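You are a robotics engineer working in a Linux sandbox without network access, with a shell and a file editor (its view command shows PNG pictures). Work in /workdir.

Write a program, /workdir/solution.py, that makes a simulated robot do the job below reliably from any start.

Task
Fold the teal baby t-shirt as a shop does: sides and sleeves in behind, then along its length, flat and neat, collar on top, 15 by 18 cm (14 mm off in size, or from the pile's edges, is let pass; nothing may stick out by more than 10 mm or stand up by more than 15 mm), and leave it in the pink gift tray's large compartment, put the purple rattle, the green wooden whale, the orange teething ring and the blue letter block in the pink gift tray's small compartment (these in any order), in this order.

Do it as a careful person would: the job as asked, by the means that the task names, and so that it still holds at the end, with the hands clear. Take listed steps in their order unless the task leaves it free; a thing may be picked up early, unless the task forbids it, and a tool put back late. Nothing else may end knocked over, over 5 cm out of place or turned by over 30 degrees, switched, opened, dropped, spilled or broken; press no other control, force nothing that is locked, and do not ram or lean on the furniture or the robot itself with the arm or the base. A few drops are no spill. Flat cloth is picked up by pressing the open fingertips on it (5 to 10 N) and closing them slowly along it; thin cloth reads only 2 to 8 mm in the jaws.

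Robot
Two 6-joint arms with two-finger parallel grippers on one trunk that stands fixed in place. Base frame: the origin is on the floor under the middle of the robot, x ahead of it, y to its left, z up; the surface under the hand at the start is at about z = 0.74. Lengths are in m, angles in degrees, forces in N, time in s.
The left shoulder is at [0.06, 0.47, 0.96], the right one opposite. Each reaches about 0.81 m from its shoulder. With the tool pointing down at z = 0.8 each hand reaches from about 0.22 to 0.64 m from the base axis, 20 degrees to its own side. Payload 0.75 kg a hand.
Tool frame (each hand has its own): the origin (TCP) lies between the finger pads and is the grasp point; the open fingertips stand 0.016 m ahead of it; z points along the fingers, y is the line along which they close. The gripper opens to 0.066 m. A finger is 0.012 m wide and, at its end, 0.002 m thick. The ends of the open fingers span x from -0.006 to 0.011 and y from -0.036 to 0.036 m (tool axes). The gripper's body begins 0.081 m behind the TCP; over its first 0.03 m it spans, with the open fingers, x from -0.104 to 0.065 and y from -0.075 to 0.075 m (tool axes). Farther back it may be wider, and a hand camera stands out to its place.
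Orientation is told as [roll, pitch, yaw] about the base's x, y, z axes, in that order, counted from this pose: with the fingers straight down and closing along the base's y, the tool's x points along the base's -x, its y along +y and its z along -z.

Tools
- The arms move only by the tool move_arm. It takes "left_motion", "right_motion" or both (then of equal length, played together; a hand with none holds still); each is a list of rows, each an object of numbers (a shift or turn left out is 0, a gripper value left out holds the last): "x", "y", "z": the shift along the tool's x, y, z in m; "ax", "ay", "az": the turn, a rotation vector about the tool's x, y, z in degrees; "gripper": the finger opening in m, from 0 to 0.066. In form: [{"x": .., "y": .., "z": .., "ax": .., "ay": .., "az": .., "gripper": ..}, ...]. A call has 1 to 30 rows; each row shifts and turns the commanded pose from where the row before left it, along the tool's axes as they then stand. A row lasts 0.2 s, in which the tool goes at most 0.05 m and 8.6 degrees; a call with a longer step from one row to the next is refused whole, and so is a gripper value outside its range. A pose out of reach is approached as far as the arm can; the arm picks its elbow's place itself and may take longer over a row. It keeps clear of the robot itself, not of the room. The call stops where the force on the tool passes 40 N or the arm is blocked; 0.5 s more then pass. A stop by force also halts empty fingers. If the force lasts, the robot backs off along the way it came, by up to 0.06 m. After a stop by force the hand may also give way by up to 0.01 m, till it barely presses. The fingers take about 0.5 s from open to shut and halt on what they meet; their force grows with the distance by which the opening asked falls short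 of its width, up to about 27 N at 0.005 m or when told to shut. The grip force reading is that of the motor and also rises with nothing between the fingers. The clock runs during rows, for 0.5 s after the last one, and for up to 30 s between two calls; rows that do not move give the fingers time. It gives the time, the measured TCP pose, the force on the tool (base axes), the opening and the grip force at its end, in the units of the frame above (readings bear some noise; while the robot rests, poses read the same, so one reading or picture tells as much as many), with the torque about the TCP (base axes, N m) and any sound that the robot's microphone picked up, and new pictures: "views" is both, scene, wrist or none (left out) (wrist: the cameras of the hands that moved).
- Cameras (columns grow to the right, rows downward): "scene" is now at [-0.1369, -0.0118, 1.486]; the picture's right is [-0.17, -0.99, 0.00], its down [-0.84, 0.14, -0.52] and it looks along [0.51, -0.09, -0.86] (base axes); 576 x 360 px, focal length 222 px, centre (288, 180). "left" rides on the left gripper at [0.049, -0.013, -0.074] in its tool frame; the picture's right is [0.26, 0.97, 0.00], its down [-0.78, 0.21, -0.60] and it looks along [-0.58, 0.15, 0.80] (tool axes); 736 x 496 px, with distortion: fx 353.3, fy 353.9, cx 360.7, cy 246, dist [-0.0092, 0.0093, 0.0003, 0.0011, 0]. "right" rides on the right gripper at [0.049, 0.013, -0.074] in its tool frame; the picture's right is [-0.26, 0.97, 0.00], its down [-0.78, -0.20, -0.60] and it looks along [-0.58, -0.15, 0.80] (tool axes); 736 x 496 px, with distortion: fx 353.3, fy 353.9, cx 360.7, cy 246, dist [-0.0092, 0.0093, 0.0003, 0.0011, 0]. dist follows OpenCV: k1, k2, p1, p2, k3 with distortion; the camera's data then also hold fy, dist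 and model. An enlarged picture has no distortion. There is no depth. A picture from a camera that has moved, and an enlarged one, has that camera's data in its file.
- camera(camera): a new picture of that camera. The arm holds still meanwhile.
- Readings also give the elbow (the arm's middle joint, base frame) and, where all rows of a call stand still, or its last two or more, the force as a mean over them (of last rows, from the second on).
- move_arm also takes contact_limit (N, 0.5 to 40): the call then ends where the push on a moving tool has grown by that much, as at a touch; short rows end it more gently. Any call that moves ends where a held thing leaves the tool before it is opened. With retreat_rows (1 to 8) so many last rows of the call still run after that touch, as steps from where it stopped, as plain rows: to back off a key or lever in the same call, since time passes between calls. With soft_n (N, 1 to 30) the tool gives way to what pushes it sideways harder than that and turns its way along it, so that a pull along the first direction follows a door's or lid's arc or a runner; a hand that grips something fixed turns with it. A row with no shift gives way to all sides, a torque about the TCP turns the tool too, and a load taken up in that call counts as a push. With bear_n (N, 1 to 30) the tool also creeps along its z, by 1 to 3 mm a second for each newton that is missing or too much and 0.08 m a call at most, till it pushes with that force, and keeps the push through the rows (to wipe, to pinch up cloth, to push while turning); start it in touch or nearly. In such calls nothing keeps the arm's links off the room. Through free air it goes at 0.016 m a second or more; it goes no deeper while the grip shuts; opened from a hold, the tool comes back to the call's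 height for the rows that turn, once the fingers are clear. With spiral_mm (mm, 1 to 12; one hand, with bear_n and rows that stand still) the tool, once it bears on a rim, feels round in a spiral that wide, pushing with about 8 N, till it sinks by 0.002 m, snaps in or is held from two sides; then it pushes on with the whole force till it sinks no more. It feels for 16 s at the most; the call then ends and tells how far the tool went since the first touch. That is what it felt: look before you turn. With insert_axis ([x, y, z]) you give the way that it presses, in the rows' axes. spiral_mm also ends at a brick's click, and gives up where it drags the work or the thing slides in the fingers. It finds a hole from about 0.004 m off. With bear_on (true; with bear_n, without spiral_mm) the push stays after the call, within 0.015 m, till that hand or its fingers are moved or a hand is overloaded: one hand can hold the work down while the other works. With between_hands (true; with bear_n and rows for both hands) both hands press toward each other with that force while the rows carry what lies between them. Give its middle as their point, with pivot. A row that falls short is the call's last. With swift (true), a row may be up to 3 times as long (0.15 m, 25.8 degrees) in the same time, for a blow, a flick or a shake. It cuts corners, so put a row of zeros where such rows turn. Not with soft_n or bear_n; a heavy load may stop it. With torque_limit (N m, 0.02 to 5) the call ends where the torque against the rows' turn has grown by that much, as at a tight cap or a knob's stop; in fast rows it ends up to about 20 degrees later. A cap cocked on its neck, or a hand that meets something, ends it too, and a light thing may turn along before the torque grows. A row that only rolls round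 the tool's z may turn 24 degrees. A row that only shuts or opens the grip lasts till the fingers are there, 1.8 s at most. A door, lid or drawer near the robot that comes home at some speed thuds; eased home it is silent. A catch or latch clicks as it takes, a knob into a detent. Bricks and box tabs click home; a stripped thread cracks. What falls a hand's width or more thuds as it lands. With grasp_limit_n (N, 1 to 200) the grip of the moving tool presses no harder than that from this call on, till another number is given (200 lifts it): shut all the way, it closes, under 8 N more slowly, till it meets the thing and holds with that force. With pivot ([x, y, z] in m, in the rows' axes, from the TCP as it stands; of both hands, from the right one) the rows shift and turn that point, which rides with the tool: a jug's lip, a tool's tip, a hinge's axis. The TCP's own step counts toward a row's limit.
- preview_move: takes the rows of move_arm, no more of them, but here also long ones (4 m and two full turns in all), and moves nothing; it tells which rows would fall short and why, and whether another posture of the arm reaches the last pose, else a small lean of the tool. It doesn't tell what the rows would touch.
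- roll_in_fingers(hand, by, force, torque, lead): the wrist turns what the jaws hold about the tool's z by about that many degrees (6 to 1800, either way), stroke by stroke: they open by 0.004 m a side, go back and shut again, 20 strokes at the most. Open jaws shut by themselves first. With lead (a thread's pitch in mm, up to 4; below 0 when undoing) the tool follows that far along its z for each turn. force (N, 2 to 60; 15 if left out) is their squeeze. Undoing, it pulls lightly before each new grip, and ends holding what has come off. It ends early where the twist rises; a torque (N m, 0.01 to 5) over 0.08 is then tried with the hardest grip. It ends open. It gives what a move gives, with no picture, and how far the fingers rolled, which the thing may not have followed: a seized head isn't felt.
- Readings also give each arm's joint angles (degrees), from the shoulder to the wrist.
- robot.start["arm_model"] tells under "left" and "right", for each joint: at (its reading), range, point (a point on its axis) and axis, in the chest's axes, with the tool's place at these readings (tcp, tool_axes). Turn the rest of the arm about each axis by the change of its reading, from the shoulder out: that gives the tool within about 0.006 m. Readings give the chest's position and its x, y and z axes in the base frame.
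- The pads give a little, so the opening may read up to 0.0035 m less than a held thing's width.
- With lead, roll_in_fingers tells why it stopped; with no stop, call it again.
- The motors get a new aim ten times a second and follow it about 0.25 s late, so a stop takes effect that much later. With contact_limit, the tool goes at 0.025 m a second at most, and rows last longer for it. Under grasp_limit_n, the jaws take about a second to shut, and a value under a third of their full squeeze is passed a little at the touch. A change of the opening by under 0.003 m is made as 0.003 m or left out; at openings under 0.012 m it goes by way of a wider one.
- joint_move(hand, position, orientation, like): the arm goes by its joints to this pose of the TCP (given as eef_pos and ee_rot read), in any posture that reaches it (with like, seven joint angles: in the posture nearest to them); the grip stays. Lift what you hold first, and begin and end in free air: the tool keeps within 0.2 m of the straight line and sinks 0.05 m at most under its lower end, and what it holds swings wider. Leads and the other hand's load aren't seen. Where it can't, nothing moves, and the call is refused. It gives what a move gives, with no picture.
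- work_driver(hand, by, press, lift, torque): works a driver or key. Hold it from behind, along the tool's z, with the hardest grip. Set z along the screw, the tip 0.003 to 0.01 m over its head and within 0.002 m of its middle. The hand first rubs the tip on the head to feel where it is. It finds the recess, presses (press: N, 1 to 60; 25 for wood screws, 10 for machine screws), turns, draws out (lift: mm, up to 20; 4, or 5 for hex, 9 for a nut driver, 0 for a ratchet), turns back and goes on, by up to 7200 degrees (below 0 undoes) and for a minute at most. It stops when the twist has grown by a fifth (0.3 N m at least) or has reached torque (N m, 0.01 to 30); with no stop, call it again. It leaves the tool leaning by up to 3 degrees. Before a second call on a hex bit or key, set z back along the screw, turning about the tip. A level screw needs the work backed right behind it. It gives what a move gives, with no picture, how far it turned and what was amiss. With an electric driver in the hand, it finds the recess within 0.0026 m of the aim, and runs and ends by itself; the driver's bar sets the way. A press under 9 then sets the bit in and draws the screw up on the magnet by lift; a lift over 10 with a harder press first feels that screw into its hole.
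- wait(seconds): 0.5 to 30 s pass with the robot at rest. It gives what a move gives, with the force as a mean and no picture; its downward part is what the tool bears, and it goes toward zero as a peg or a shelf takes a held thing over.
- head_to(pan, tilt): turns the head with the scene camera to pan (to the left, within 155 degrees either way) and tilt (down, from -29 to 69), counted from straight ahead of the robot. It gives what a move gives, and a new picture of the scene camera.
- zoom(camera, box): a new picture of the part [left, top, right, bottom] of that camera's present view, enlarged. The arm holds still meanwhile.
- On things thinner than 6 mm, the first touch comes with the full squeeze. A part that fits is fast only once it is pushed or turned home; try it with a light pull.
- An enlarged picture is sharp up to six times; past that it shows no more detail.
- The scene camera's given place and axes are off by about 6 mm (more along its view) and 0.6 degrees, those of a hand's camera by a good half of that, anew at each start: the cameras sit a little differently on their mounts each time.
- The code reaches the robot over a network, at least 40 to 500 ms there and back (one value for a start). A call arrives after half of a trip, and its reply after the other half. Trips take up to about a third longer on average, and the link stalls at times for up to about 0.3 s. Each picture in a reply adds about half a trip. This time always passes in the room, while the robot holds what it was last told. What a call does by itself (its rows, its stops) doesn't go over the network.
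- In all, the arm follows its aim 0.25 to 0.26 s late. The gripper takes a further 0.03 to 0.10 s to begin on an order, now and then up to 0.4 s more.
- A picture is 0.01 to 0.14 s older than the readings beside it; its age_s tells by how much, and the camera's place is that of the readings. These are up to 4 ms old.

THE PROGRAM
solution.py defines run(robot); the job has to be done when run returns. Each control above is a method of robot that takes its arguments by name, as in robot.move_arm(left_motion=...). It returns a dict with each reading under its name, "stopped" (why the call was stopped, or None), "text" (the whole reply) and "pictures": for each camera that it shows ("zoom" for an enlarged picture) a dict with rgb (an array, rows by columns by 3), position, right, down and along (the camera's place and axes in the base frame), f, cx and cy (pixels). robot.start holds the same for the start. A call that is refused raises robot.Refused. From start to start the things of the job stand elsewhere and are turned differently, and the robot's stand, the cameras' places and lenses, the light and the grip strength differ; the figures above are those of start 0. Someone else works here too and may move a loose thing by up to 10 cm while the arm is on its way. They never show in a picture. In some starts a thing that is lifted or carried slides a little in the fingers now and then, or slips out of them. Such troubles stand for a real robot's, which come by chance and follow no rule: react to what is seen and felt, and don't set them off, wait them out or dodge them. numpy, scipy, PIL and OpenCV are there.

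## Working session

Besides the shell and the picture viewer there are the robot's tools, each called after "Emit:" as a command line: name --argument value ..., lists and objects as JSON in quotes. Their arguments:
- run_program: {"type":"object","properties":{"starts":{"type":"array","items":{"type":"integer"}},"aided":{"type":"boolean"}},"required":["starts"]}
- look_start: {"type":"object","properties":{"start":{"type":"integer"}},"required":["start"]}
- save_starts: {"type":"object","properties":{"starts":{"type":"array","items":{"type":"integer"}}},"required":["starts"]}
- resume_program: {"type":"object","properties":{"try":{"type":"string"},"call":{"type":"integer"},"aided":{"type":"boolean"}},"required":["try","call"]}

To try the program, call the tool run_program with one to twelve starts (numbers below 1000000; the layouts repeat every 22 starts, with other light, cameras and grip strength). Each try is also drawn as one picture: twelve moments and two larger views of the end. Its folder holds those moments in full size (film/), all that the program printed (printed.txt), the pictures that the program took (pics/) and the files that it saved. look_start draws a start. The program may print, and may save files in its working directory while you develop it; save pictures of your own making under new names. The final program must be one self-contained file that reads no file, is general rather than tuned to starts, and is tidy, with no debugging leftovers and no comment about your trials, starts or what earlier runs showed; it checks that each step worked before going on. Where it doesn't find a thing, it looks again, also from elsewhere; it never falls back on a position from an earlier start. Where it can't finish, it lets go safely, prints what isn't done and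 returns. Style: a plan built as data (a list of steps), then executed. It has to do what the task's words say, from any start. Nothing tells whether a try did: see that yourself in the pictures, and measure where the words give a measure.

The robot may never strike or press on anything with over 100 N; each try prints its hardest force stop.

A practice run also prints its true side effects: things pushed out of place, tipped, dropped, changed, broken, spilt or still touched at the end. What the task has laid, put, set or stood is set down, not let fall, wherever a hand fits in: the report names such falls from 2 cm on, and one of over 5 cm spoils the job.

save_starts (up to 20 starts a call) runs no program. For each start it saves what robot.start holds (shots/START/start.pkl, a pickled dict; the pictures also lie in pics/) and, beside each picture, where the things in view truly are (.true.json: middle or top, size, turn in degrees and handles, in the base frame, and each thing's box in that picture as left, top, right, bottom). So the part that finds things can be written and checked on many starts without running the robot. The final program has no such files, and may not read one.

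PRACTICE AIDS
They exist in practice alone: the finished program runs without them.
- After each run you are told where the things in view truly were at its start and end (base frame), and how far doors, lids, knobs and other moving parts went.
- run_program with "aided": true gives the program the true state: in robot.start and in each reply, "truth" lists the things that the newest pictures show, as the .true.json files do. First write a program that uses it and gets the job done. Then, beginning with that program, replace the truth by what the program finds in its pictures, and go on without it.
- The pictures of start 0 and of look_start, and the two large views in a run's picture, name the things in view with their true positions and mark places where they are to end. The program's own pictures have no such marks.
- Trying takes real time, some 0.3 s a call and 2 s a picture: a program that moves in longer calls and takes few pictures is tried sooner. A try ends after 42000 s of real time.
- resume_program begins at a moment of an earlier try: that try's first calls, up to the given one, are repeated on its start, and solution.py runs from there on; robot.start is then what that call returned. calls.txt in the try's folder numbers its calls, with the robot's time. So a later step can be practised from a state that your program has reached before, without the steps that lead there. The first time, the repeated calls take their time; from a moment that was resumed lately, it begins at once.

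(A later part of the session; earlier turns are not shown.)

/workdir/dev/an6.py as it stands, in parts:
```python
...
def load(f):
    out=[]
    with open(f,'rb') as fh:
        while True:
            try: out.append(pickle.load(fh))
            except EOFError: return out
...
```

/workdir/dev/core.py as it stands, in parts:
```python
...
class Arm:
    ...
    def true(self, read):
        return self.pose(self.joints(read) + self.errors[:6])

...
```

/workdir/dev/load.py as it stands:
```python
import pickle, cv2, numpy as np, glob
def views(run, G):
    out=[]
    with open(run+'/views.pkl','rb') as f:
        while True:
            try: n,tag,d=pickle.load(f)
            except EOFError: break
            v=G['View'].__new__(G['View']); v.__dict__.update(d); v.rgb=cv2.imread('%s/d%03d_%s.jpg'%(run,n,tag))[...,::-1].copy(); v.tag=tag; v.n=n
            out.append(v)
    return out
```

View /workdir/tmp/b.png

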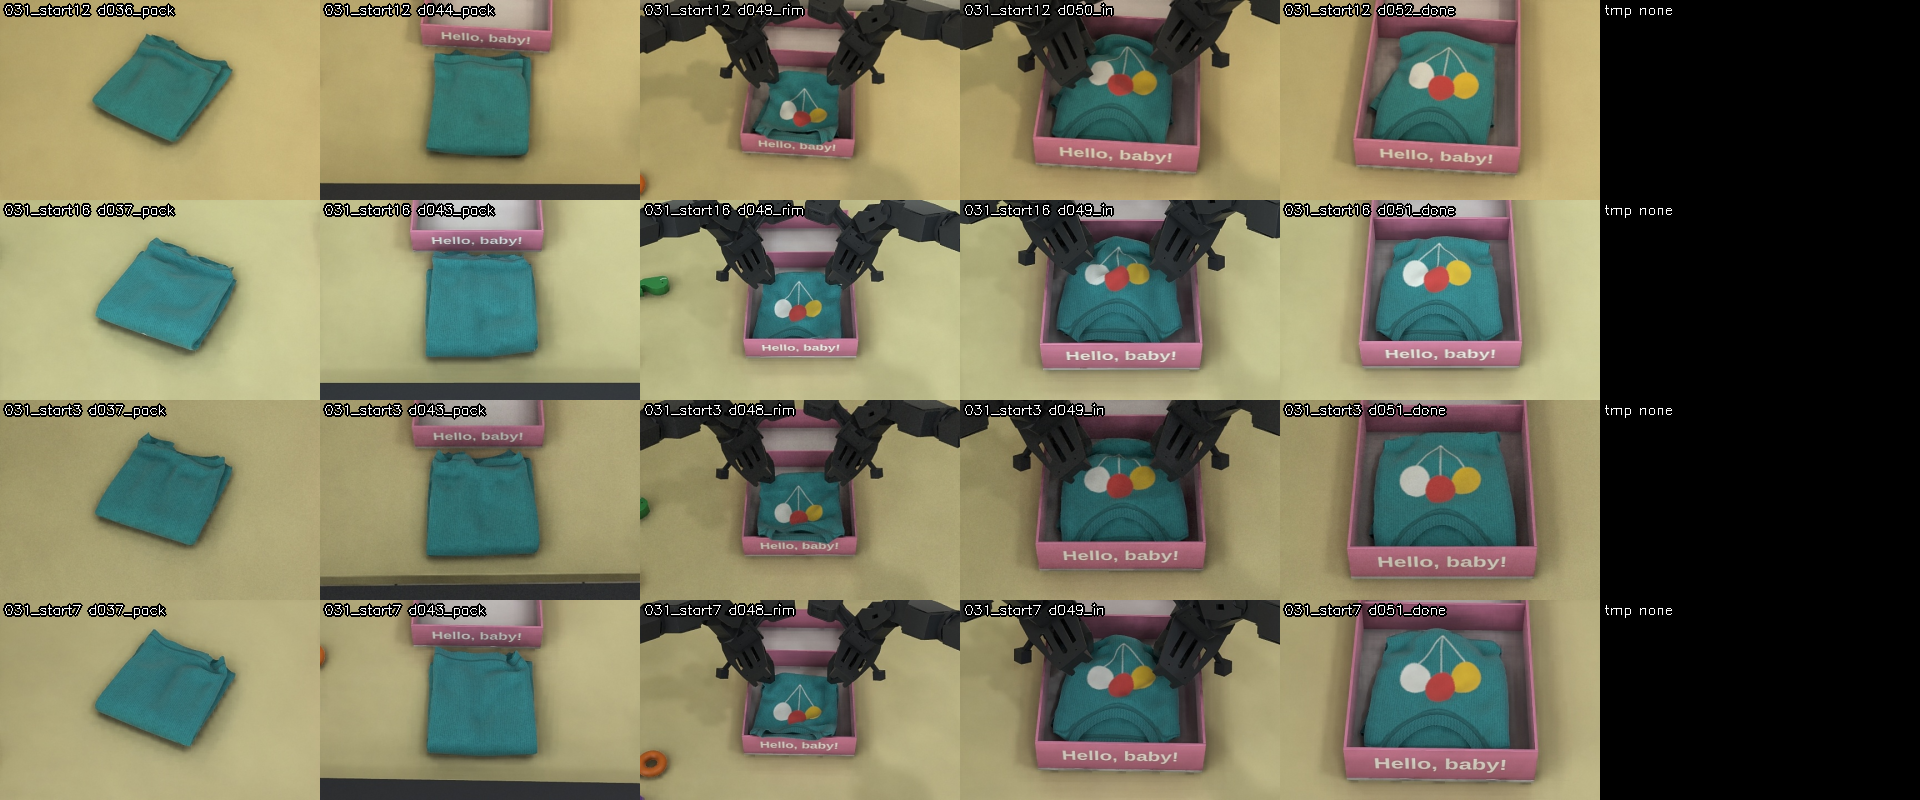

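View /workdir/tmp/a.png

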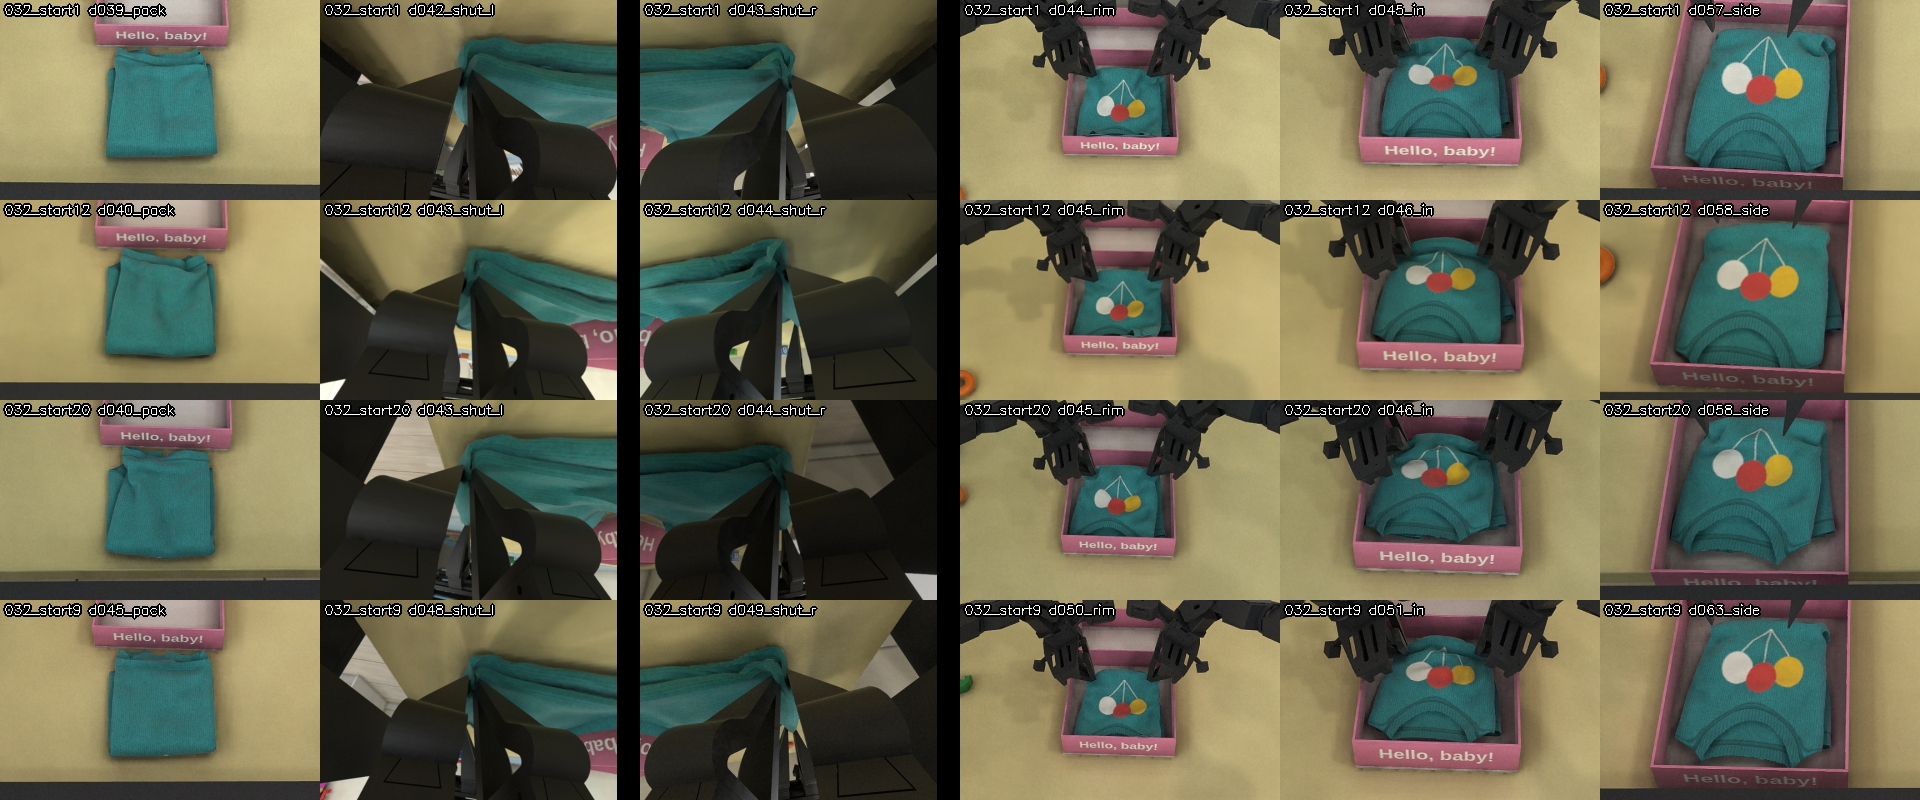

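```bash
cd /workdir && ls runs; grep -n "def \|#" dev/e9.py dev/e1[0-4].py dev/x1.py dev/x2.py | cut -c1-160 | head -70; ls; cat dev/hm.py | head -50
```

```text
003_start1
004_start0
005_start0
006_start0
006_start10
006_start3
006_start7
007_start110
007_start132
007_start22
007_start44
007_start66
007_start88
008_start0
009_start110
009_start132
009_start22
009_start44
009_start66
009_start88
010_start110
010_start132
010_start154
010_start176
010_start22
010_start44
010_start66
010_start88
011_start22
011_start44
011_start66
011_start88
012_start114
012_start26
012_start4
012_start48
012_start70
012_start92
013_start114
014_start114
015_start114
016_start114
017_start114
018_start114
019_start114
020_start1
020_start12
020_start15
020_start16
020_start2
020_start21
020_start6
020_start9
021_start34
021_start39
022_start34
022_start39
023_start39
024_start39
025_start27
025_start34
026_start39
027_start27
027_start34
028_start27
028_start34
029_start27
030_start2
030_start7
031_start12
031_start16
031_start3
031_start7
032_start1
032_start12
032_start20
032_start9
dev/e9.py:2:def find_strip(rig, guess, folds, tag='strip'):
dev/e9.py:8:def fold_length(rig, shirt, folds, P):
dev/e9.py:26:def run(robot):
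dev/e10.py:2:def find_strip(rig, guess, folds, beyond=-1, tag='strip'):
dev/e10.py:9:def fold_length(rig, shirt, folds, P):
dev/e10.py:31:def find_pack(rig, guess, ground=None, floor=TABLE, tag='pack'):
dev/e10.py:45:def lay_in(rig, pack, tray, P):
dev/e10.py:55:    def arc(k):
dev/e10.py:79:def true_tray(rig):
dev/e10.py:84:def run(robot):
dev/e11.py:2:def find_strip(rig, guess, folds, beyond=-1, tag='strip'):
dev/e11.py:9:def fold_length(rig, shirt, folds, P):
dev/e11.py:31:def find_pack(rig, guess, ground=None, floor=TABLE, tag='pack'):
dev/e11.py:45:def true_tray(rig):
dev/e11.py:51:def slide_pack(rig, pack, goal):
dev/e11.py:53:    def pose(at): return arm.level(at.at(0.08, 0.012, 0.012), at.angle - 45)
dev/e11.py:64:def drag_tray(rig, tray, goal):
dev/e11.py:66:    def pose(at): return at.at(0.02, -0.0935, 0.03), orient(at.angle)
dev/e11.py:76:def lay_in(rig, pack, tray, P):
dev/e11.py:77:    def poses(at, u, height, roll=0):
dev/e11.py:99:def run(robot):
dev/e12.py:2:def find_strip(rig, guess, folds, beyond=-1, tag='strip'):
dev/e12.py:9:def fold_length(rig, shirt, folds, P):
dev/e12.py:31:def find_pack(rig, guess, ground=None, floor=TABLE, tag='pack'):
dev/e12.py:45:def true_tray(rig):
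dev/e12.py:51:def slide_pack(rig, pack, goal):
dev/e12.py:53:    def pose(at): return arm.level(at.at(0.08, 0.012, 0.012), at.angle - 45)
dev/e12.py:64:def drag_tray(rig, tray, goal):
dev/e12.py:66:    def pose(at): return at.at(0.02, -0.0935, 0.03), orient(at.angle)
dev/e12.py:77:def stereo(rig, at, tag):
dev/e12.py:83:def lay_in(rig, pack, tray, P):
dev/e12.py:84:    def poses(at, u, height, roll=0):
dev/e12.py:105:def run(robot):
dev/e13.py:2:def find_strip(rig, guess, folds, beyond=-1, tag='strip'):
dev/e13.py:9:def fold_length(rig, shirt, folds, P):
dev/e13.py:31:def find_pack(rig, guess, ground=None, floor=TABLE, tag='pack'):
dev/e13.py:45:def true_tray(rig):
dev/e13.py:51:def slide_pack(rig, pack, goal):
dev/e13.py:53:    def pose(at): return arm.level(at.at(0.08, 0.012, 0.012), at.angle - 45)
dev/e13.py:64:def drag_tray(rig, tray, goal):
dev/e13.py:66:    def pose(at): return at.at(0.02, -0.0935, 0.03), orient(at.angle)
dev/e13.py:77:def stereo(rig, at, tag):
dev/e13.py:83:def lay_in(rig, pack, tray, P):
dev/e13.py:84:    def poses(at, u, height, roll=0):
dev/e13.py:87:    def roll(o): return min(P['most'], np.degrees(np.arcsin(min(1, P['thick'] / o))))
dev/e13.py:88:    def at(o): return poses(pack, u + width / 2 - P['creep'] * (width - o) / 2, 0.003 + o / 2 * np.sin(np.radians(roll(o))), roll(o))
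dev/e13.py:120:def run(robot):
dev/e14.py:2:def run(robot):
dev/x1.py:2:def tr(rig, tag, frame, at=None, width=0.4):
dev/x1.py:5:def top_views(rig, tray, tag):
dev/x1.py:11:def lay_in(job):
dev/x2.py:2:def tr(rig, tag, frame, at=None, width=0.45):
dev/x2.py:5:def fold_length(job):
dev/x2.py:11:    def pose(hand, u, middle, height, skew, roll=0):
dev/x2.py:40:def find_pack(job):
dev/x2.py:43:    job.rig.keep(view, 'pack'); job.rig.note('pack', job.pack, 'len %.3f wid %.3f' % (length, width)); job.rig.shirt_truth(job.pack)  #dbg
dev/x2.py:48:def bring_pack(job):
dev/x2.py:60:def lay_in(job):
dev/x2.py:69:    def poses(at, u, height, roll=0, ahead=1):
dev
pics
runs
shots
solution.py
start0
tmp
import sys, pickle, cv2, numpy as np
sys.path.insert(0,'/workdir/dev')
from load import views
G={}; exec(open('/workdir/dev/core.py').read(),G)
def heightmap(vs, fr, ur=(-0.125,0.125), vr=(-0.1,0.1), res=0.0005):
    u=np.arange(*ur,res); v=np.arange(vr[1],vr[0],-res); U,V=np.meshgrid(u[::-1],v,indexing='ij')
    gs=[]
    for w in vs:
        g=cv2.cvtColor(w.rgb,cv2.COLOR_RGB2GRAY).astype(np.float32); hp=cv2.GaussianBlur(g,(0,0),0.8)-cv2.GaussianBlur(g,(0,0),4)
        ok=cv2.erode((w.rgb.max(-1)>75).astype(np.uint8),np.ones((7,7))).astype(np.float32); gs.append((hp,ok))
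    hs=np.arange(-0.002,0.05,0.001); vol=[]; cols=[]
    for h in hs:
        P=fr.carry(np.c_[U.ravel(),V.ravel(),np.full(U.size,h)]); ims=[]
        for w,(hp,ok) in zip(vs,gs):
            px=w.pixels(P).astype(np.float32).reshape(*U.shape,2)
            ims.append((cv2.remap(hp,px[...,0],px[...,1],1),cv2.remap(ok,px[...,0],px[...,1],1)))
            if w is vs[0]: cols.append(cv2.remap(w.rgb,px[...,0],px[...,1],1))
        B=lambda x: cv2.GaussianBlur(x,(0,0),7); s=0; n=1e-3
        for i in range(len(ims)):
            for j in range(i):
                (a,oa),(b,ob)=ims[i],ims[j]; o=oa*ob
                s=s+B(o)*B(a*b*o)/np.sqrt(B(a*a*o)*B(b*b*o)+1e-2); n=n+B(o)
        vol.append(s/(n+1))
    vol=np.array(vol); k=vol.argmax(0)
    col=np.take_along_axis(np.array(cols),cv2.medianBlur(k.astype(np.uint8),9)[None,...,None].astype(int),0)[0]
    return hs[k], vol.max(0), col, U, V
if __name__=='__main__':
    tiles=[]
    for run in sys.argv[1:]:
        run='/workdir/runs/'+run; vs=views(run,G); frames=[]
        with open(run+'/frames.pkl','rb') as f:
            try:
                while True: frames.append(pickle.load(f))
            except EOFError: pass
        for tag,*fr in frames:
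            w=[x for x in vs if x.tag.startswith(tag+'_')][-4:]
            H,S,col,U,V=heightmap(w,G['Frame'](*fr))
            im=cv2.applyColorMap(np.clip(H/0.04*255,0,255).astype(np.uint8),cv2.COLORMAP_JET); im[S<0.15]=0
            c=col.astype(int); cloth=((c[...,1]-c[...,0]>25)&(c[...,2]-c[...,0]>20))&(S>0.15)
            mid=(abs(V)<0.05)&(S>0.15)
            prof=[int(np.median(H[mid&(abs(U-u)<0.003)])*1000) if (mid&(abs(U-u)<0.003)).any() else -1 for u in np.arange(-0.1,0.1,0.01)]
            print(run[-12:],tag,'pct',np.round(np.percentile(H[cloth],[10,50,90,99])*1000),'profile',prof)
            t=np.hstack([col[...,::-1],im]).copy()
            for u in np.arange(-0.1,0.101,0.05): r=int((0.125-u)/0.0005); cv2.line(t,(0,r),(12,r),(255,255,255),1)
            cv2.putText(t,run[-12:]+' '+tag,(4,14),0,0.5,(0,0,0),2); tiles.append(t)
    while len(tiles)%2: tiles.append(0*tiles[0])
    cv2.imwrite('/workdir/tmp/a.png',np.vstack([np.hstack(tiles[i:i+2]) for i in range(0,len(tiles),2)]))
```

```bash
cd /workdir && for r in 010 020 030 031 032; do for d in runs/${r}_start*; do echo $d $(stat -c %y $d/solution.py | cut -c12-19) $(ls -tr $d/d0*.jpg 2>/dev/null| head -1 | xargs stat -c %y | cut -c12-19) $(stat -c %y $d/log.txt | cut -c12-19) $(grep -v '^#' $d/log.txt | tail -1 | awk '{print $2,$3}'); done; done; grep -A3 'STEP' runs/032_start1/log.txt | grep -v '^# [a-z{]' | grep -v '^--' | awk '/STEP/{s=$0; getline; c=$3; getline; print s, c, $2,$3}'; grep -n 'STEP\|^[a-z]' runs/032_start1/log.txt | awk '/STEP/{print prev; print} {prev=$1" "$2" "$3}'
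```

```text
runs/010_start110 15:44:08 15:46:19 15:52:10 w479 t143.8
runs/010_start132 15:44:08 15:45:50 15:49:10 w299 t89.8
runs/010_start154 15:44:08 15:46:00 15:48:23 w252 t93.1
runs/010_start176 15:44:17 15:45:55 15:50:19 w361 t113.7
runs/010_start22 15:44:08 15:45:56 15:50:53 w402 t122.2
runs/010_start44 15:44:08 15:46:04 15:51:05 w414 t122.5
runs/010_start66 15:44:08 15:45:48 15:50:51 w400 t114.7
runs/010_start88 15:44:16 15:46:26 15:51:37 w439 t143.1
runs/020_start1 18:40:22 18:40:56 18:41:17 w55 t72.4
runs/020_start12 18:40:13 18:40:51 18:41:16 w61 t83.4
runs/020_start15 18:40:13 18:40:48 18:41:09 w55 t70.9
runs/020_start16 18:40:12 18:40:46 18:41:06 w52 t67.5
runs/020_start2 18:40:12 18:40:44 18:41:03 w49 t61.1
runs/020_start21 18:40:13 18:40:52 18:41:18 w63 t86.9
runs/020_start6 18:40:23 18:40:58 18:41:21 w58 t77.7
runs/020_start9 18:40:13 18:40:47 18:41:09 w55 t70.2
runs/030_start2 00:15:36 00:15:39 00:45:32 w1795 t331.1
runs/030_start7 00:15:36 00:15:40 00:41:36 w1558 t277.0
runs/031_start12 01:07:33 01:07:37 01:33:21 w1547 t423.8
runs/031_start16 01:07:33 01:07:37 01:29:04 w1289 t329.7
runs/031_start3 01:07:33 01:07:37 01:23:44 w970 t278.6
runs/031_start7 01:07:33 01:07:36 01:27:35 w1202 t304.6
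runs/032_start1 01:47:39 01:47:43 02:25:34 w2274 t499.4
runs/032_start12 01:47:38 01:47:42 02:30:19 w2560 t482.1
runs/032_start20 01:47:38 01:47:42 02:27:18 w2379 t531.3
runs/032_start9 01:47:38 01:47:43 02:29:23 w2503 t555.0
# STEP survey the flat shirt 0 0 w3 t4.6
# STEP make room for the folding 0 27 STEP fold
# STEP fold the right side and sleeve in 0 82 w341 t126.3
# STEP fold the shirt along its length 0 117 w641 t192.5
# STEP bring the folded shirt near 0 139 STEP lay
# STEP bring the tray to the toys 0 190 STEP put
# STEP put the green wooden whale in the small compartment 0 242 STEP put
# STEP put the blue letter block in the small compartment 0 291 STEP put

1:# STEP survey the flat shirt 0
16:park w28 t39.3
19:# STEP make room for the folding 0
37:park w49 t63.2
38:# STEP fold the left side and sleeve in 0
69:park w338 t121.3
72:# STEP fold the right side and sleeve in 0
104:park w637 t187.5
107:# STEP fold the shirt along its length 0
126:park w881 t227.7
129:# STEP bring the folded shirt near 0
142:park w1015 t250.8
145:# STEP lay the shirt in the large compartment 0
183:park w1744 t316.3
186:# STEP bring the tray to the toys 0
208:park w1923 t352.4
209:# STEP put the purple rattle in the small compartment 0
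230:park w1989 t385.3
232:# STEP put the green wooden whale in the small compartment 0
254:park w2041 t416.3
256:# STEP put the orange teething ring in the small compartment 0
277:park w2100 t445.2
279:# STEP put the blue letter block in the small compartment 0
301:park w2139 t476.7
303:# STEP put the tray back 0
```

```bash
cd /workdir && for s in 1 12; do sed -n '/STEP fold the shirt along/,/STEP bring the tray/p' runs/032_start$s/log.txt | grep -E '^(press|pinch|ease|lay_in|fold_len|# skew)' | cut -c1-170; done
```

```text
press     w661 t196.6 | l [313 123 748] e[ 2 -1  6] r[-1  0  0] F[-9 13 23] o31.2 g4 | r [290  35 748] e[2 5 8] r[ 2 -1  0] F[-2 -5 15] o30.1 g0 
press     w671 t197.9 | l [312 123 748] e[ 3 -5  8] r[-1  0  1] F[-6  8 19] o30.1 g2 | r [290  35 748] e[ 4 11 14] r[ 3 -1  0] F[-2 -1 15] o30.0 g0 
pinch     w702 t201.6 | l [315 121 748] e[ 5 -7  8] r[-1 -1  0] F[-5  6 18] o3.5 g33 | r [290  35 748] e[ 4 11 14] r[ 3 -1  0] F[-1 -2 14] o3.6 g23 
ease_off  w716 t203.1 | l [312 123 757] e[-2  3 -9] r[1 0 0] F[ 0 -2 -6] o3.4 g33 | r [289  33 757] e[-1 -3 -9] r[-1  0  0] F[ 2  3 -5] o3.6 g23 
# skew 0 8
fold_leng w737 t205.9 | l [327 119 821] e[-4  2 -9] r[ 1  0 -1] F[ 0  0 -5] o3.4 g32 | r [305  28 818] e[ -3  -2 -12] r[-1  0  0] F[ 0  3 -4] o3.5 g23 
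fold_leng w793 t213.2 | l [615  33 780] e[ 1 -1  4] r[0 0 0] F[ 2 -1  2] o3.4 g33 | r [588 -48 779] e[-2  4  3] r[1 1 0] F[-9 -4  2] o3.6 g22 
fold_leng w803 t214.3 | l [621  32 771] e[ 2 -1  5] r[0 0 0] F[2 0 3] o3.4 g33 | r [593 -49 771] e[-2  5  5] r[1 0 0] F[-5 -3  3] o3.6 g23 
fold_leng w866 t221.9 | l [621  33 767] e[ 2 -1  1] r[0 0 0] F[ 2 -1  2] o30.2 g0 | r [595 -54 767] e[0 0 1] r[1 0 0] F[4 2 1] o29.5 g0 
fold_leng w878 t223.5 | l [619  49 818] e[  0   1 -18] r[0 1 0] F[14 -9 -5] o30.2 g0 | r [594 -71 821] e[ -1  -3 -15] r[0 1 0] F[15 10 -4] o29.5 g0 
press     w917 t237.2 | l [560  19 754] e[ 4 -6 10] r[-1 -1  0] F[-3  2  8] o65.9 g0 
press     w931 t238.7 | l [559  19 753] e[  8 -11  21] r[-2 -2  0] F[ 2 -3 11] o65.9 g0 
ease_off  w1002 t245.8 | l [345  13 753] e[ -3   4 -15] r[2 0 0] F[ 0 -3 -5] o65.9 g0 
press     w1099 t286.8 | l [265  49 752] e[ 1 -5  7] r[-1 -1  0] F[-3  5 13] o31.9 g0 | r [266 -44 752] e[1 6 8] r[ 2 -1  0] F[-4 -5 14] o31.4 g0 
press     w1124 t287.9 | l [264  49 751] e[ 2 -9  9] r[-1 -1  0] F[ 0  0 14] o32.1 g0 | r [266 -45 752] e[ 2  9 10] r[ 2 -1  0] F[-1 -1 13] o31.6 g0 
pinch     w1200 t291.1 | l [267  49 752] e[0 0 0] r[0 0 0] F[ 1 -2 13] o10.2 g4 | r [268 -45 753] e[0 0 0] r[0 0 0] F[-1 -1 12] o10.8 g3 stopped in row 4 (left hand): the
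pinch     w1266 t292.9 | l [267  49 753] e[0 0 0] r[0 0 0] F[-1  1  3] o5.0 g33 | r [267 -44 754] e[-1  1  1] r[0 0 0] F[0 1 2] o4.3 g33 
ease_off  w1312 t294.0 | l [263  53 762] e[-4  4 -9] r[1 1 0] F[-1 -2 -6] o5.0 g33 | r [263 -47 763] e[-4 -3 -8] r[-1  1  0] F[-1  1 -6] o4.2 g33 
# skew 16 0
lay_in    w1527 t301.5 | l [550  48 824] e[-5  0 -3] r[ 0  1 -1] F[-12   8   2] o4.8 g33 | r [549 -40 825] e[-6  2 -2] r[0 1 1] F[-12  -8   2] o3.8 g33 
lay_in    w1565 t302.8 | l [569  48 812] e[-5  0 -2] r[ 0  1 -1] F[-13  10   1] o4.8 g33 | r [571 -41 812] e[-3  1 -2] r[0 0 1] F[-3 -2  1] o3.6 g33 
lay_in    w1637 t305.4 | l [614  47 770] e[-4  0 -1] r[0 1 0] F[-9  7  4] o4.8 g34 | r [614 -41 771] e[-4  2  0] r[0 1 1] F[-12  -8   4] o3.5 g33 
lay_in    w1710 t308.2 | l [623  48 773] e[ 0  1 -5] r[0 1 0] F[-11   7   2] o31.9 g0 | r [624 -44 772] e[ 1 -1 -6] r[0 1 0] F[-3 -2  0] o32.2 g0 
lay_in    w1740 t310.8 | l [605  51 847] e[ -3   3 -23] r[1 2 0] F[ 9 -6 -4] o31.9 g0 | r [607 -45 848] e[ -1  -3 -22] r[-1  2  0] F[11  7 -4] o32.2 g0 
press     w821 t219.9 | l [321 130 751] e[ 3 -3  9] r[-1 -1  1] F[-8  8 23] o30.5 g2 | r [291  46 749] e[ 1  5 10] r[ 0 -1  0] F[ -6 -12  13] o30.2 g0 
press     w830 t221.5 | l [321 130 751] e[ 5 -7  8] r[-2 -1  1] F[-3  4 20] o30.2 g0 | r [291  46 749] e[ 3 11 14] r[ 1 -1  0] F[-1 -2  9] o30.0 g0 
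pinch     w853 t224.9 | l [317 130 750] e[0 0 0] r[0 0 0] F[-5  6 22] o15.1 g0 | r [289  47 749] e[0 0 0] r[0 0 0] F[-1  0  9] o15.4 g0 stopped in row 3 (left hand): the 
pinch     w932 t236.1 | l [318 129 751] e[ 1 -1  1] r[0 0 0] F[0 0 2] o3.9 g8 | r [290  48 750] e[1 1 2] r[0 0 0] F[1 1 2] o3.1 g9 
ease_off  w943 t237.8 | l [317 131 763] e[-1  2 -6] r[0 0 0] F[ 4 -4 -6] o3.9 g7 | r [288  45 759] e[ -2  -3 -10] r[-1  0  0] F[ 3  9 -6] o3.1 g9 
# skew 0 8
fold_leng w968 t241.3 | l [332 127 821] e[-4  2 -9] r[1 1 0] F[ 0 -1 -5] o3.6 g7 | r [306  35 816] e[ -3  -4 -14] r[-1  1  0] F[ 0  0 -6] o3.1 g9 
fold_leng w1017 t249.0 | l [614  32 778] e[1 2 2] r[0 0 0] F[1 0 3] o3.6 g7 | r [581 -52 776] e[-6  4  0] r[0 1 0] F[-13  -8   3] o3.1 g10 
fold_leng w1028 t250.3 | l [620  29 767] e[1 0 1] r[0 0 0] F[2 0 3] o3.6 g7 | r [588 -54 766] e[-4  3  0] r[0 1 0] F[-13  -6   3] o3.1 g10 
fold_leng w1074 t254.1 | l [619  30 765] e[ 1  1 -1] r[0 0 0] F[-2  2  3] o29.4 g0 | r [594 -57 766] e[2 1 0] r[0 1 0] F[-7 -4  2] o30.0 g0 
fold_leng w1103 t255.9 | l [615  43 815] e[ -4   0 -21] r[1 1 0] F[13 -8 -6] o29.7 g0 | r [594 -73 817] e[  1  -1 -19] r[0 1 0] F[16 10 -3] o30.0 g0 
press     w1193 t273.4 | l [557  15 757] e[ 4 -4 13] r[0 0 0] F[-5  3  7] o65.5 g0 
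press     w1229 t275.0 | l [556  16 755] e[ 8 -9 20] r[-1 -1  0] F[ 1  0 11] o65.5 g0 
ease_off  w1405 t282.3 | l [343  16 754] e[ -4   4 -16] r[2 1 0] F[  6 -11  -1] o65.5 g0 
press     w1608 t350.4 | l [266  45 753] e[ 3 -6  8] r[ 0  0 -1] F[-5  6 13] o31.4 g0 | r [268 -40 753] e[4 5 9] r[0 0 0] F[ 0 -1  9] o31.4 g0 
press     w1642 t351.8 | l [266  45 753] e[ 4 -8  9] r[ 0 -1 -1] F[-3  2 11] o31.4 g0 | r [267 -41 752] e[6 7 9] r[ 1 -1  0] F[0 3 7] o31.6 g0 
pinch     w2078 t370.6 | l [267  46 753] e[ 6 -8  9] r[-1 -1  0] F[ 0  0 10] o6.4 g15 | r [267 -43 752] e[5 6 9] r[1 0 0] F[ 1  1 10] o5.3 g20 
ease_off  w2128 t372.6 | l [263  50 758] e[ -4   4 -13] r[1 1 0] F[ 1 -6 -6] o6.2 g14 | r [264 -47 758] e[ -3  -4 -12] r[-1  1  0] F[ 2  5 -4] o4.5 g34 
# skew 0 2
lay_in    w2344 t381.1 | l [552  48 810] e[ -8   1 -10] r[ 1  1 -1] F[-5  4  1] o6.2 g14 | r [554 -45 810] e[ -5  -2 -11] r[-1  1  1] F[-6 -4  2] o4.5 g33 
lay_in    w2357 t382.3 | l [562  47 803] e[ -8   0 -11] r[1 1 0] F[-13   8   1] o6.2 g14 | r [563 -46 803] e[ -5  -3 -11] r[-1  1  1] F[-13  -7   1] o4.5 g34 
lay_in    w2398 t385.4 | l [607  45 767] e[-6 -1 -4] r[0 1 0] F[-4  3  5] o6.2 g15 | r [608 -46 763] e[-4 -2 -8] r[-1  1  0] F[-10  -6   6] o4.2 g33 
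lay_in    w2471 t389.0 | l [619  48 767] e[  1   2 -11] r[1 1 0] F[-14   8   4] o31.6 g0 | r [618 -45 761] e[  2  -2 -16] r[0 1 0] F[14  7  3] o31.6 g0 
lay_in    w2484 t391.8 | l [601  53 837] e[ -2   6 -33] r[2 2 0] F[10 -7 -4] o31.6 g0 | r [597 -51 836] e[ -5  -7 -34] r[-2  3  0] F[ 1  0 -4] o31.6 g0 
```

```bash
cd /workdir && for d in runs/02[5-9]_* runs/03*; do echo $d $(grep -h '^HEM_WAY' $d/solution.py | tail -1 | cut -c11-) ; grep -A1 '^# pack' $d/log.txt | head -2 | sed 's/array//g; s/Frame//; s/^# //; s/truth //; s/  */ /g; s/\[ /[/g'; done 2>/dev/null
```

```text
runs/025_start27
pack (0.4667, 0.0427, -24.4) len 0.177 wid 0.157
top 0.776 corners [159 -73] [148 71] [-9 68] [-4 -73] own [150 -18 4] [154 35 7] [79 -44 11] [92 53 11] neck [158 -2]
runs/025_start34
runs/026_start39
pack (0.4643, 0.0530, 176.2) len 0.180 wid 0.166
top 0.784 corners [14 76] [12 -77] [176 -68] [173 76] own [168 17 13] [168 -22 17] [88 24 16] [23 33 17] neck [163 0]
runs/027_start27
pack (0.4528, 0.0217, -23.3) len 0.175 wid 0.138
top 0.783 corners [158 -48] [159 57] [-12 55] [-8 -66] own [155 2 1] [163 11 6] [75 -16 16] [55 61 19] neck [139 4]
runs/027_start34
pack (0.4557, 0.0228, -17.2) len 0.180 wid 0.144
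top 0.780 corners [168 -59] [169 47] [3 63] [3 -71] own [163 -5 5] [171 -1 8] [86 2 10] [78 46 14] neck [139 10]
runs/028_start27 [(0.15, 0.15, 0), (0.21, 0.14, 0), (0.27, 0.105, -0.4), (0.31, 0.06, -0.8), (0.33, 0.026, -1)]
pack (0.4590, 0.0439, -20.8) len 0.178 wid 0.156
top 0.776 corners [154 -71] [138 75] [-11 65] [-1 -78] own [149 -11 4] [155 41 8] [84 -53 9] [85 50 12] neck [154 0]
runs/028_start34 [(0.15, 0.15, 0), (0.21, 0.14, 0), (0.27, 0.105, -0.4), (0.31, 0.06, -0.8), (0.33, 0.026, -1)]
pack (0.4594, 0.0335, -16.7) len 0.179 wid 0.157
top 0.776 corners [153 -75] [161 60] [-1 67] [2 -75] own [160 -11 6] [165 18 2] [89 -52 8] [96 46 11] neck [156 4]
runs/029_start27 [(0.15, 0.153, 0), (0.21, 0.145, 0), (0.275, 0.11, -0.4), (0.32, 0.062, -0.8), (0.342, 0.026, -1)]
pack (0.4711, 0.0433, -22.5) len 0.176 wid 0.158
top 0.773 corners [147 -74] [152 71] [-12 65] [-1 -78] own [149 -6 4] [159 33 7] [77 -54 10] [79 50 13] neck [147 -2]
runs/030_start2 [(0.15, 0.153, 0), (0.21, 0.145, 0), (0.275, 0.11, -0.4), (0.32, 0.062, -0.8), (0.342, 0.026, -1)]
pack (0.4700, 0.0535, -23.8) len 0.178 wid 0.153
top 0.780 corners [150 -69] [157 68] [-5 66] [6 -75] own [155 -10 3] [167 31 2] [71 -50 13] [77 58 15] neck [149 1]
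runs/030_start7 [(0.15, 0.153, 0), (0.21, 0.145, 0), (0.275, 0.11, -0.4), (0.32, 0.062, -0.8), (0.342, 0.026, -1)]
pack (0.4550, 0.0337, -23.3) len 0.170 wid 0.157
top 0.772 corners [144 -77] [143 75] [-5 69] [-4 -74] own [152 -20 5] [158 8 2] [78 -43 13] [90 39 13] neck [152 7]
runs/031_start12 [(0.15, 0.153, 0), (0.21, 0.145, 0), (0.275, 0.11, -0.4), (0.32, 0.062, -0.8), (0.342, 0.026, -1)]
pack (0.4849, 0.0589, -32.0) len 0.174 wid 0.153
top 0.777 corners [165 -68] [145 68] [0 61] [-1 -68] own [145 -1 4] [158 28 6] [79 -60 12] [99 -7 19] neck [162 -6]
runs/031_start16 [(0.15, 0.153, 0), (0.21, 0.145, 0), (0.275, 0.11, -0.4), (0.32, 0.062, -0.8), (0.342, 0.026, -1)]
pack (0.4555, 0.0383, -28.0) len 0.167 wid 0.157
top 0.779 corners [153 -61] [158 64] [-12 66] [-5 -74] own [144 -8 5] [165 26 2] [61 -39 14] [68 41 11] neck [142 4]
runs/031_start3 [(0.15, 0.153, 0), (0.21, 0.145, 0), (0.275, 0.11, -0.4), (0.32, 0.062, -0.8), (0.342, 0.026, -1)]
pack (0.4687, 0.0457, -24.6) len 0.174 wid 0.156
top 0.777 corners [160 -70] [151 70] [-4 67] [7 -79] own [149 -13 4] [166 28 3] [73 -46 15] [87 43 13] neck [160 1]
runs/031_start7 [(0.15, 0.153, 0), (0.21, 0.145, 0), (0.275, 0.11, -0.4), (0.32, 0.062, -0.8), (0.342, 0.026, -1)]
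pack (0.4707, 0.0435, -26.8) len 0.179 wid 0.154
top 0.771 corners [148 -77] [162 64] [-5 65] [-5 -79] own [155 -13 4] [166 23 2] [76 -57 9] [82 47 12] neck [151 1]
runs/032_start1 [(0.15, 0.163, 0), (0.21, 0.157, 0), (0.275, 0.12, -0.4), (0.322, 0.067, -0.8), (0.344, 0.026, -1)]
pack (0.4792, 0.0370, -20.0) len 0.177 wid 0.152
top 0.776 corners [153 -59] [156 59] [-11 64] [-6 -78] own [154 -11 2] [167 18 2] [62 -58 11] [69 52 13] neck [140 -2]
runs/032_start12 [(0.15, 0.163, 0), (0.21, 0.157, 0), (0.275, 0.12, -0.4), (0.322, 0.067, -0.8), (0.344, 0.026, -1)]
pack (0.4763, 0.0303, -19.3) len 0.174 wid 0.156
top 0.779 corners [145 -76] [166 58] [-4 69] [-2 -75] own [145 -5 6] [169 19 2] [68 -38 13] [84 44 10] neck [149 3]
runs/032_start20 [(0.15, 0.163, 0), (0.21, 0.157, 0), (0.275, 0.12, -0.4), (0.322, 0.067, -0.8), (0.344, 0.026, -1)]
pack (0.4708, 0.0304, -15.4) len 0.178 wid 0.154
top 0.778 corners [156 -62] [156 56] [-8 68] [-9 -72] own [154 -27 2] [162 13 2] [65 -54 8] [62 49 10] neck [135 3]
runs/032_start9 [(0.15, 0.163, 0), (0.21, 0.157, 0), (0.275, 0.12, -0.4), (0.322, 0.067, -0.8), (0.344, 0.026, -1)]
pack (0.4719, 0.0314, -15.7) len 0.176 wid 0.152
top 0.774 corners [158 -59] [159 63] [-13 63] [-6 -70] own [157 -17 5] [164 26 2] [66 -49 11] [67 50 16] neck [140 0]
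```

```bash
cd /workdir && python3 - <<'E'
import json,glob
for s in range(22):
    fs=glob.glob('shots/%d/pics/*.true.json'%s)+glob.glob('shots/%d/*.true.json'%s)
    T={}
    for f in fs:
        d=json.load(open(f)); d=d if isinstance(d,list) else d.get('things',d)
        for t in d: T[t['name']]=t
    o=''
    for n,t in T.items():
        k=n.split()[-1]
        if k in('rattle','whale','ring','block'): o+=' %s(%.2f,%.2f,%d)'%(k[:2],*t['centre'][:2],t.get('yaw',0))
    tr=[t for n,t in T.items() if 'large' in n]
    print(s,o, tr and (tr[0]['top'][:2],tr[0]['yaw']+90))
E
cat > solution.py <<'E'
def run(robot):
    r=robot.preview_move(left_motion=[{'x':0.1,'z':0.1},{'x':0.08,'z':0.1},{'z':0.1}])
    print({k:v for k,v in r.items() if k!='truth'})
    r=robot.preview_move(left_motion=[{'x':0.01,'z':0.1},{'z':0.1}])
    print({k:v for k,v in r.items() if k!='truth'})
    r=robot.preview_move(left_motion=[{'x':-0.5,'z':0.1},{'z':0.1}])
    print({k:v for k,v in r.items() if k!='truth'})
    print(robot.start['truth'])
E
```

```text
0  ra(0.34,0.40,14) wh(0.65,0.30,-63) ri(0.41,0.23,60) bl(0.43,0.34,-48) ([0.474, -0.369], 10.0)
1  ra(0.27,0.33,-88) wh(0.51,0.34,159) ri(0.35,0.27,103) bl(0.48,0.50,92) ([0.423, -0.335], -7.0)
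2  ra(0.41,0.29,-153) wh(0.65,0.41,-99) ri(0.63,0.25,97) bl(0.38,0.47,141) ([0.517, -0.375], 20.0)
3  ra(0.38,0.47,67) wh(0.54,0.30,-32) ri(0.39,0.29,-120) bl(0.55,0.41,83) ([0.445, -0.353], -11.0)
4  ra(0.36,0.43,87) wh(0.73,0.29,135) ri(0.61,0.30,-146) bl(0.47,0.47,-139) ([0.454, -0.375], 13.0)
5  ra(0.30,0.30,17) wh(0.45,0.38,-2) ri(0.36,0.40,-88) bl(0.32,0.46,94) ([0.441, -0.309], 4.0)
6  ra(0.36,0.30,-117) wh(0.71,0.23,-164) ri(0.63,0.30,-101) bl(0.49,0.28,-87) ([0.415, -0.38], 7.0)
7  ra(0.32,0.30,-83) wh(0.49,0.39,81) ri(0.41,0.26,-81) bl(0.40,0.46,-31) ([0.426, -0.319], -10.0)
8  ra(0.35,0.39,83) wh(0.69,0.24,156) ri(0.57,0.35,-93) bl(0.32,0.51,-119) ([0.5, -0.326], -9.0)
9  ra(0.34,0.42,-158) wh(0.60,0.32,97) ri(0.29,0.30,179) bl(0.44,0.53,35) ([0.401, -0.326], 7.0)
10  ra(0.29,0.34,100) wh(0.46,0.32,-51) ri(0.36,0.30,73) bl(0.37,0.46,127) ([0.452, -0.333], -12.0)
11  ra(0.36,0.38,83) wh(0.49,0.43,133) ri(0.43,0.32,-74) bl(0.35,0.48,140) ([0.378, -0.327], -16.0)
12  ra(0.21,0.32,126) wh(0.55,0.35,71) ri(0.37,0.27,24) bl(0.39,0.43,-52) ([0.311, -0.317], 2.0)
13  ra(0.33,0.38,-42) wh(0.69,0.22,9) ri(0.61,0.33,134) bl(0.46,0.50,169) ([0.376, -0.304], -5.0)
14  ra(0.33,0.29,-163) wh(0.69,0.40,-18) ri(0.45,0.35,46) bl(0.42,0.47,46) ([0.419, -0.371], 16.0)
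15  ra(0.37,0.28,169) wh(0.69,0.28,-66) ri(0.54,0.32,-156) bl(0.39,0.45,59) ([0.515, -0.332], -25.0)
16  ra(0.29,0.33,103) wh(0.58,0.29,-78) ri(0.41,0.32,100) bl(0.25,0.44,146) ([0.46, -0.307], 7.0)
17  ra(0.33,0.33,6) wh(0.61,0.35,-125) ri(0.55,0.23,-157) bl(0.48,0.44,-83) ([0.414, -0.291], 2.0)
18  ra(0.27,0.36,-81) wh(0.53,0.34,-61) ri(0.44,0.33,159) bl(0.36,0.50,36) ([0.354, -0.32], 0.0)
19  ra(0.43,0.38,-168) wh(0.60,0.30,18) ri(0.46,0.30,174) bl(0.41,0.46,29) ([0.451, -0.336], -2.0)
20  ra(0.35,0.34,-110) wh(0.69,0.34,-13) ri(0.57,0.30,-52) bl(0.45,0.43,-73) ([0.459, -0.365], 10.0)
21  ra(0.26,0.41,-107) wh(0.69,0.28,26) ri(0.39,0.29,-143) bl(0.49,0.40,-83) ([0.346, -0.301], -10.0)
```

Emit:
run_program --starts '[12]' --aided true

```text
start 12: the program ran to its end; ended at 1 s after 3 calls; force stops 0; side effects: none; picture: runs/033_start12/film.png
truly, at the start (base frame, m): pink gift tray's large compartment top [0.311, -0.317, 0.744], turned -88.0 degrees; teal baby t-shirt middle [0.383, 0.025, 0.742], its own corners (two of the hem, then the upper outer ends) [[0.19, -0.095, 0.742], [0.212, 0.173, 0.744], [0.487, 0.226, 0.743], [0.453, -0.191, 0.743]], the middle of its top edge [0.543, 0.012, 0.742], 100% lying open; purple rattle middle [0.208, 0.323, 0.756], turned 126.0 degrees; pink gift tray's small compartment top [0.477, -0.312, 0.744], turned -88.0 degrees; green wooden whale middle [0.553, 0.354, 0.75], turned 71.0 degrees; orange teething ring middle [0.371, 0.267, 0.748], turned 24.0 degrees; blue letter block middle [0.387, 0.432, 0.758], turned -52.0 degrees; pink gift tray middle [0.369, -0.315, 0.765], turned -88.0 degrees; green puzzle box middle [0.34, -0.755, 0.758], turned -93.0 degrees; orange jacks box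 middle [0.44, -0.765, 0.755], turned -83.0 degrees; blue marble box middle [0.24, -0.755, 0.758], turned -85.0 degrees
truly, at the end (base frame, m): pink gift tray's large compartment top [0.311, -0.317, 0.744], turned -88.0 degrees; teal baby t-shirt middle [0.383, 0.025, 0.742], its own corners (two of the hem, then the upper outer ends) [[0.19, -0.095, 0.742], [0.212, 0.173, 0.744], [0.487, 0.226, 0.743], [0.453, -0.191, 0.743]], the middle of its top edge [0.543, 0.012, 0.742], 100% lying open; purple rattle middle [0.208, 0.323, 0.756], turned 126.0 degrees; pink gift tray's small compartment top [0.477, -0.312, 0.744], turned -88.0 degrees; green wooden whale middle [0.553, 0.354, 0.75], turned 71.0 degrees; orange teething ring middle [0.371, 0.267, 0.748], turned 24.0 degrees; blue letter block middle [0.387, 0.432, 0.758], turned -52.0 degrees; pink gift tray middle [0.369, -0.315, 0.765], turned -88.0 degrees; green puzzle box middle [0.34, -0.755, 0.758], turned -93.0 degrees; orange jacks box middle [0.44, -0.765, 0.755], turned -83.0 degrees; blue marble box middle [0.24, -0.755, 0.758], turned -85.0 degrees
] degrees about the base axes)", 'left hand would fall short': "row 3 (row 3: the arm would meet the robot's body; short by 0.007 m and 0.0 degrees; no clear posture reaches the last pose from here; it does with the tool turned by [-11.0, 11.0, 0.0] degrees about the base axes)", 'pictures': {}}
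{'stopped': None, 'text': 'every row is in reach', 'every row is in reach': '', 'pictures': {}}
{'stopped': None, 'text': 'left hand would fall short: row 1, 2 (row 1: the arm is stretched; short by 0.319 m and 0.0 degrees; no clear posture reaches the last pose from here)', 'left hand would fall short': 'row 1, 2 (row 1: the arm is stretched; short by 0.319 m and 0.0 degrees; no clear posture reaches the last pose from here)', 'pictures': {}}
[{'name': "pink gift tray's large compartment", 'top': [0.311, -0.317, 0.744], 'size': [0.184, 0.214], 'yaw': -88.0}, {'name': 'teal baby t-shirt', 'centre': [0.383, 0.025, 0.742], 'corners': [[0.453, -0.191, 0.743], [0.487, 0.226, 0.743], [0.212, 0.173, 0.744], [0.19, -0.095, 0.742]], 'top_z': 0.749, 'own_corners': [[0.19, -0.095, 0.742], [0.212, 0.173, 0.744], [0.487, 0.226, 0.743], [0.453, -0.191, 0.743]], 'lies_open': 1.0, 'neck': [0.543, 0.012, 0.742]}, {'name': 'purple rattle', 'centre': [0.208, 0.323, 0.756], 'size': [0.096, 0.036, 0.031], 'yaw': 126.0, 'tilt': 0, 'foot_top_z': [0.74, 0.771]}, {'name': "pink gift tray's small compartment", 'top': [0.477, -0.312, 0.744], 'size': [0.184, 0.114], 'yaw': -88.0}, {'name': 'green wooden whale', 'centre': [0.553, 0.354, 0.75], 'size': [0.063, 0.02, 0.032], 'yaw': 71.0, 'tilt': 90, 'foot_top_z': [0.74, 0.76]}, {'name': 'orange teething ring', 'centre': [0.371, 0.267, 0.748], 'size': [0.052, 0.049, 0.016], 'yaw': 24.0, 'tilt': 0, 'foot_top_z': [0.74, 0.756]}, {'name': 'blue letter block', 'centre': [0.387, 0.432, 0.758], 'size': [0.036, 0.036, 0.036], 'yaw': -52.0, 'tilt': 0, 'foot_top_z': [0.74, 0.776]}, {'name': 'pink gift tray', 'centre': [0.369, -0.315, 0.765], 'size': [0.19, 0.336, 0.05], 'yaw': -88.0, 'tilt': 0, 'foot_top_z': [0.74, 0.79]}, {'name': 'green puzzle box', 'centre':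 [0.34, -0.755, 0.758], 'size': [0.075, 0.055, 0.036], 'yaw': -93.0, 'tilt': 0, 'foot_top_z': [0.74, 0.776]}, {'name': 'orange jacks box', 'centre': [0.44, -0.765, 0.755], 'size': [0.062, 0.044, 0.03], 'yaw': -83.0, 'tilt': 0, 'foot_top_z': [0.74, 0.77]}, {'name': 'blue marble box', 'centre': [0.24, -0.755, 0.758], 'size': [0.07, 0.05, 0.036], 'yaw': -85.0, 'tilt': 0, 'foot_top_z': [0.74, 0.776]}]
```

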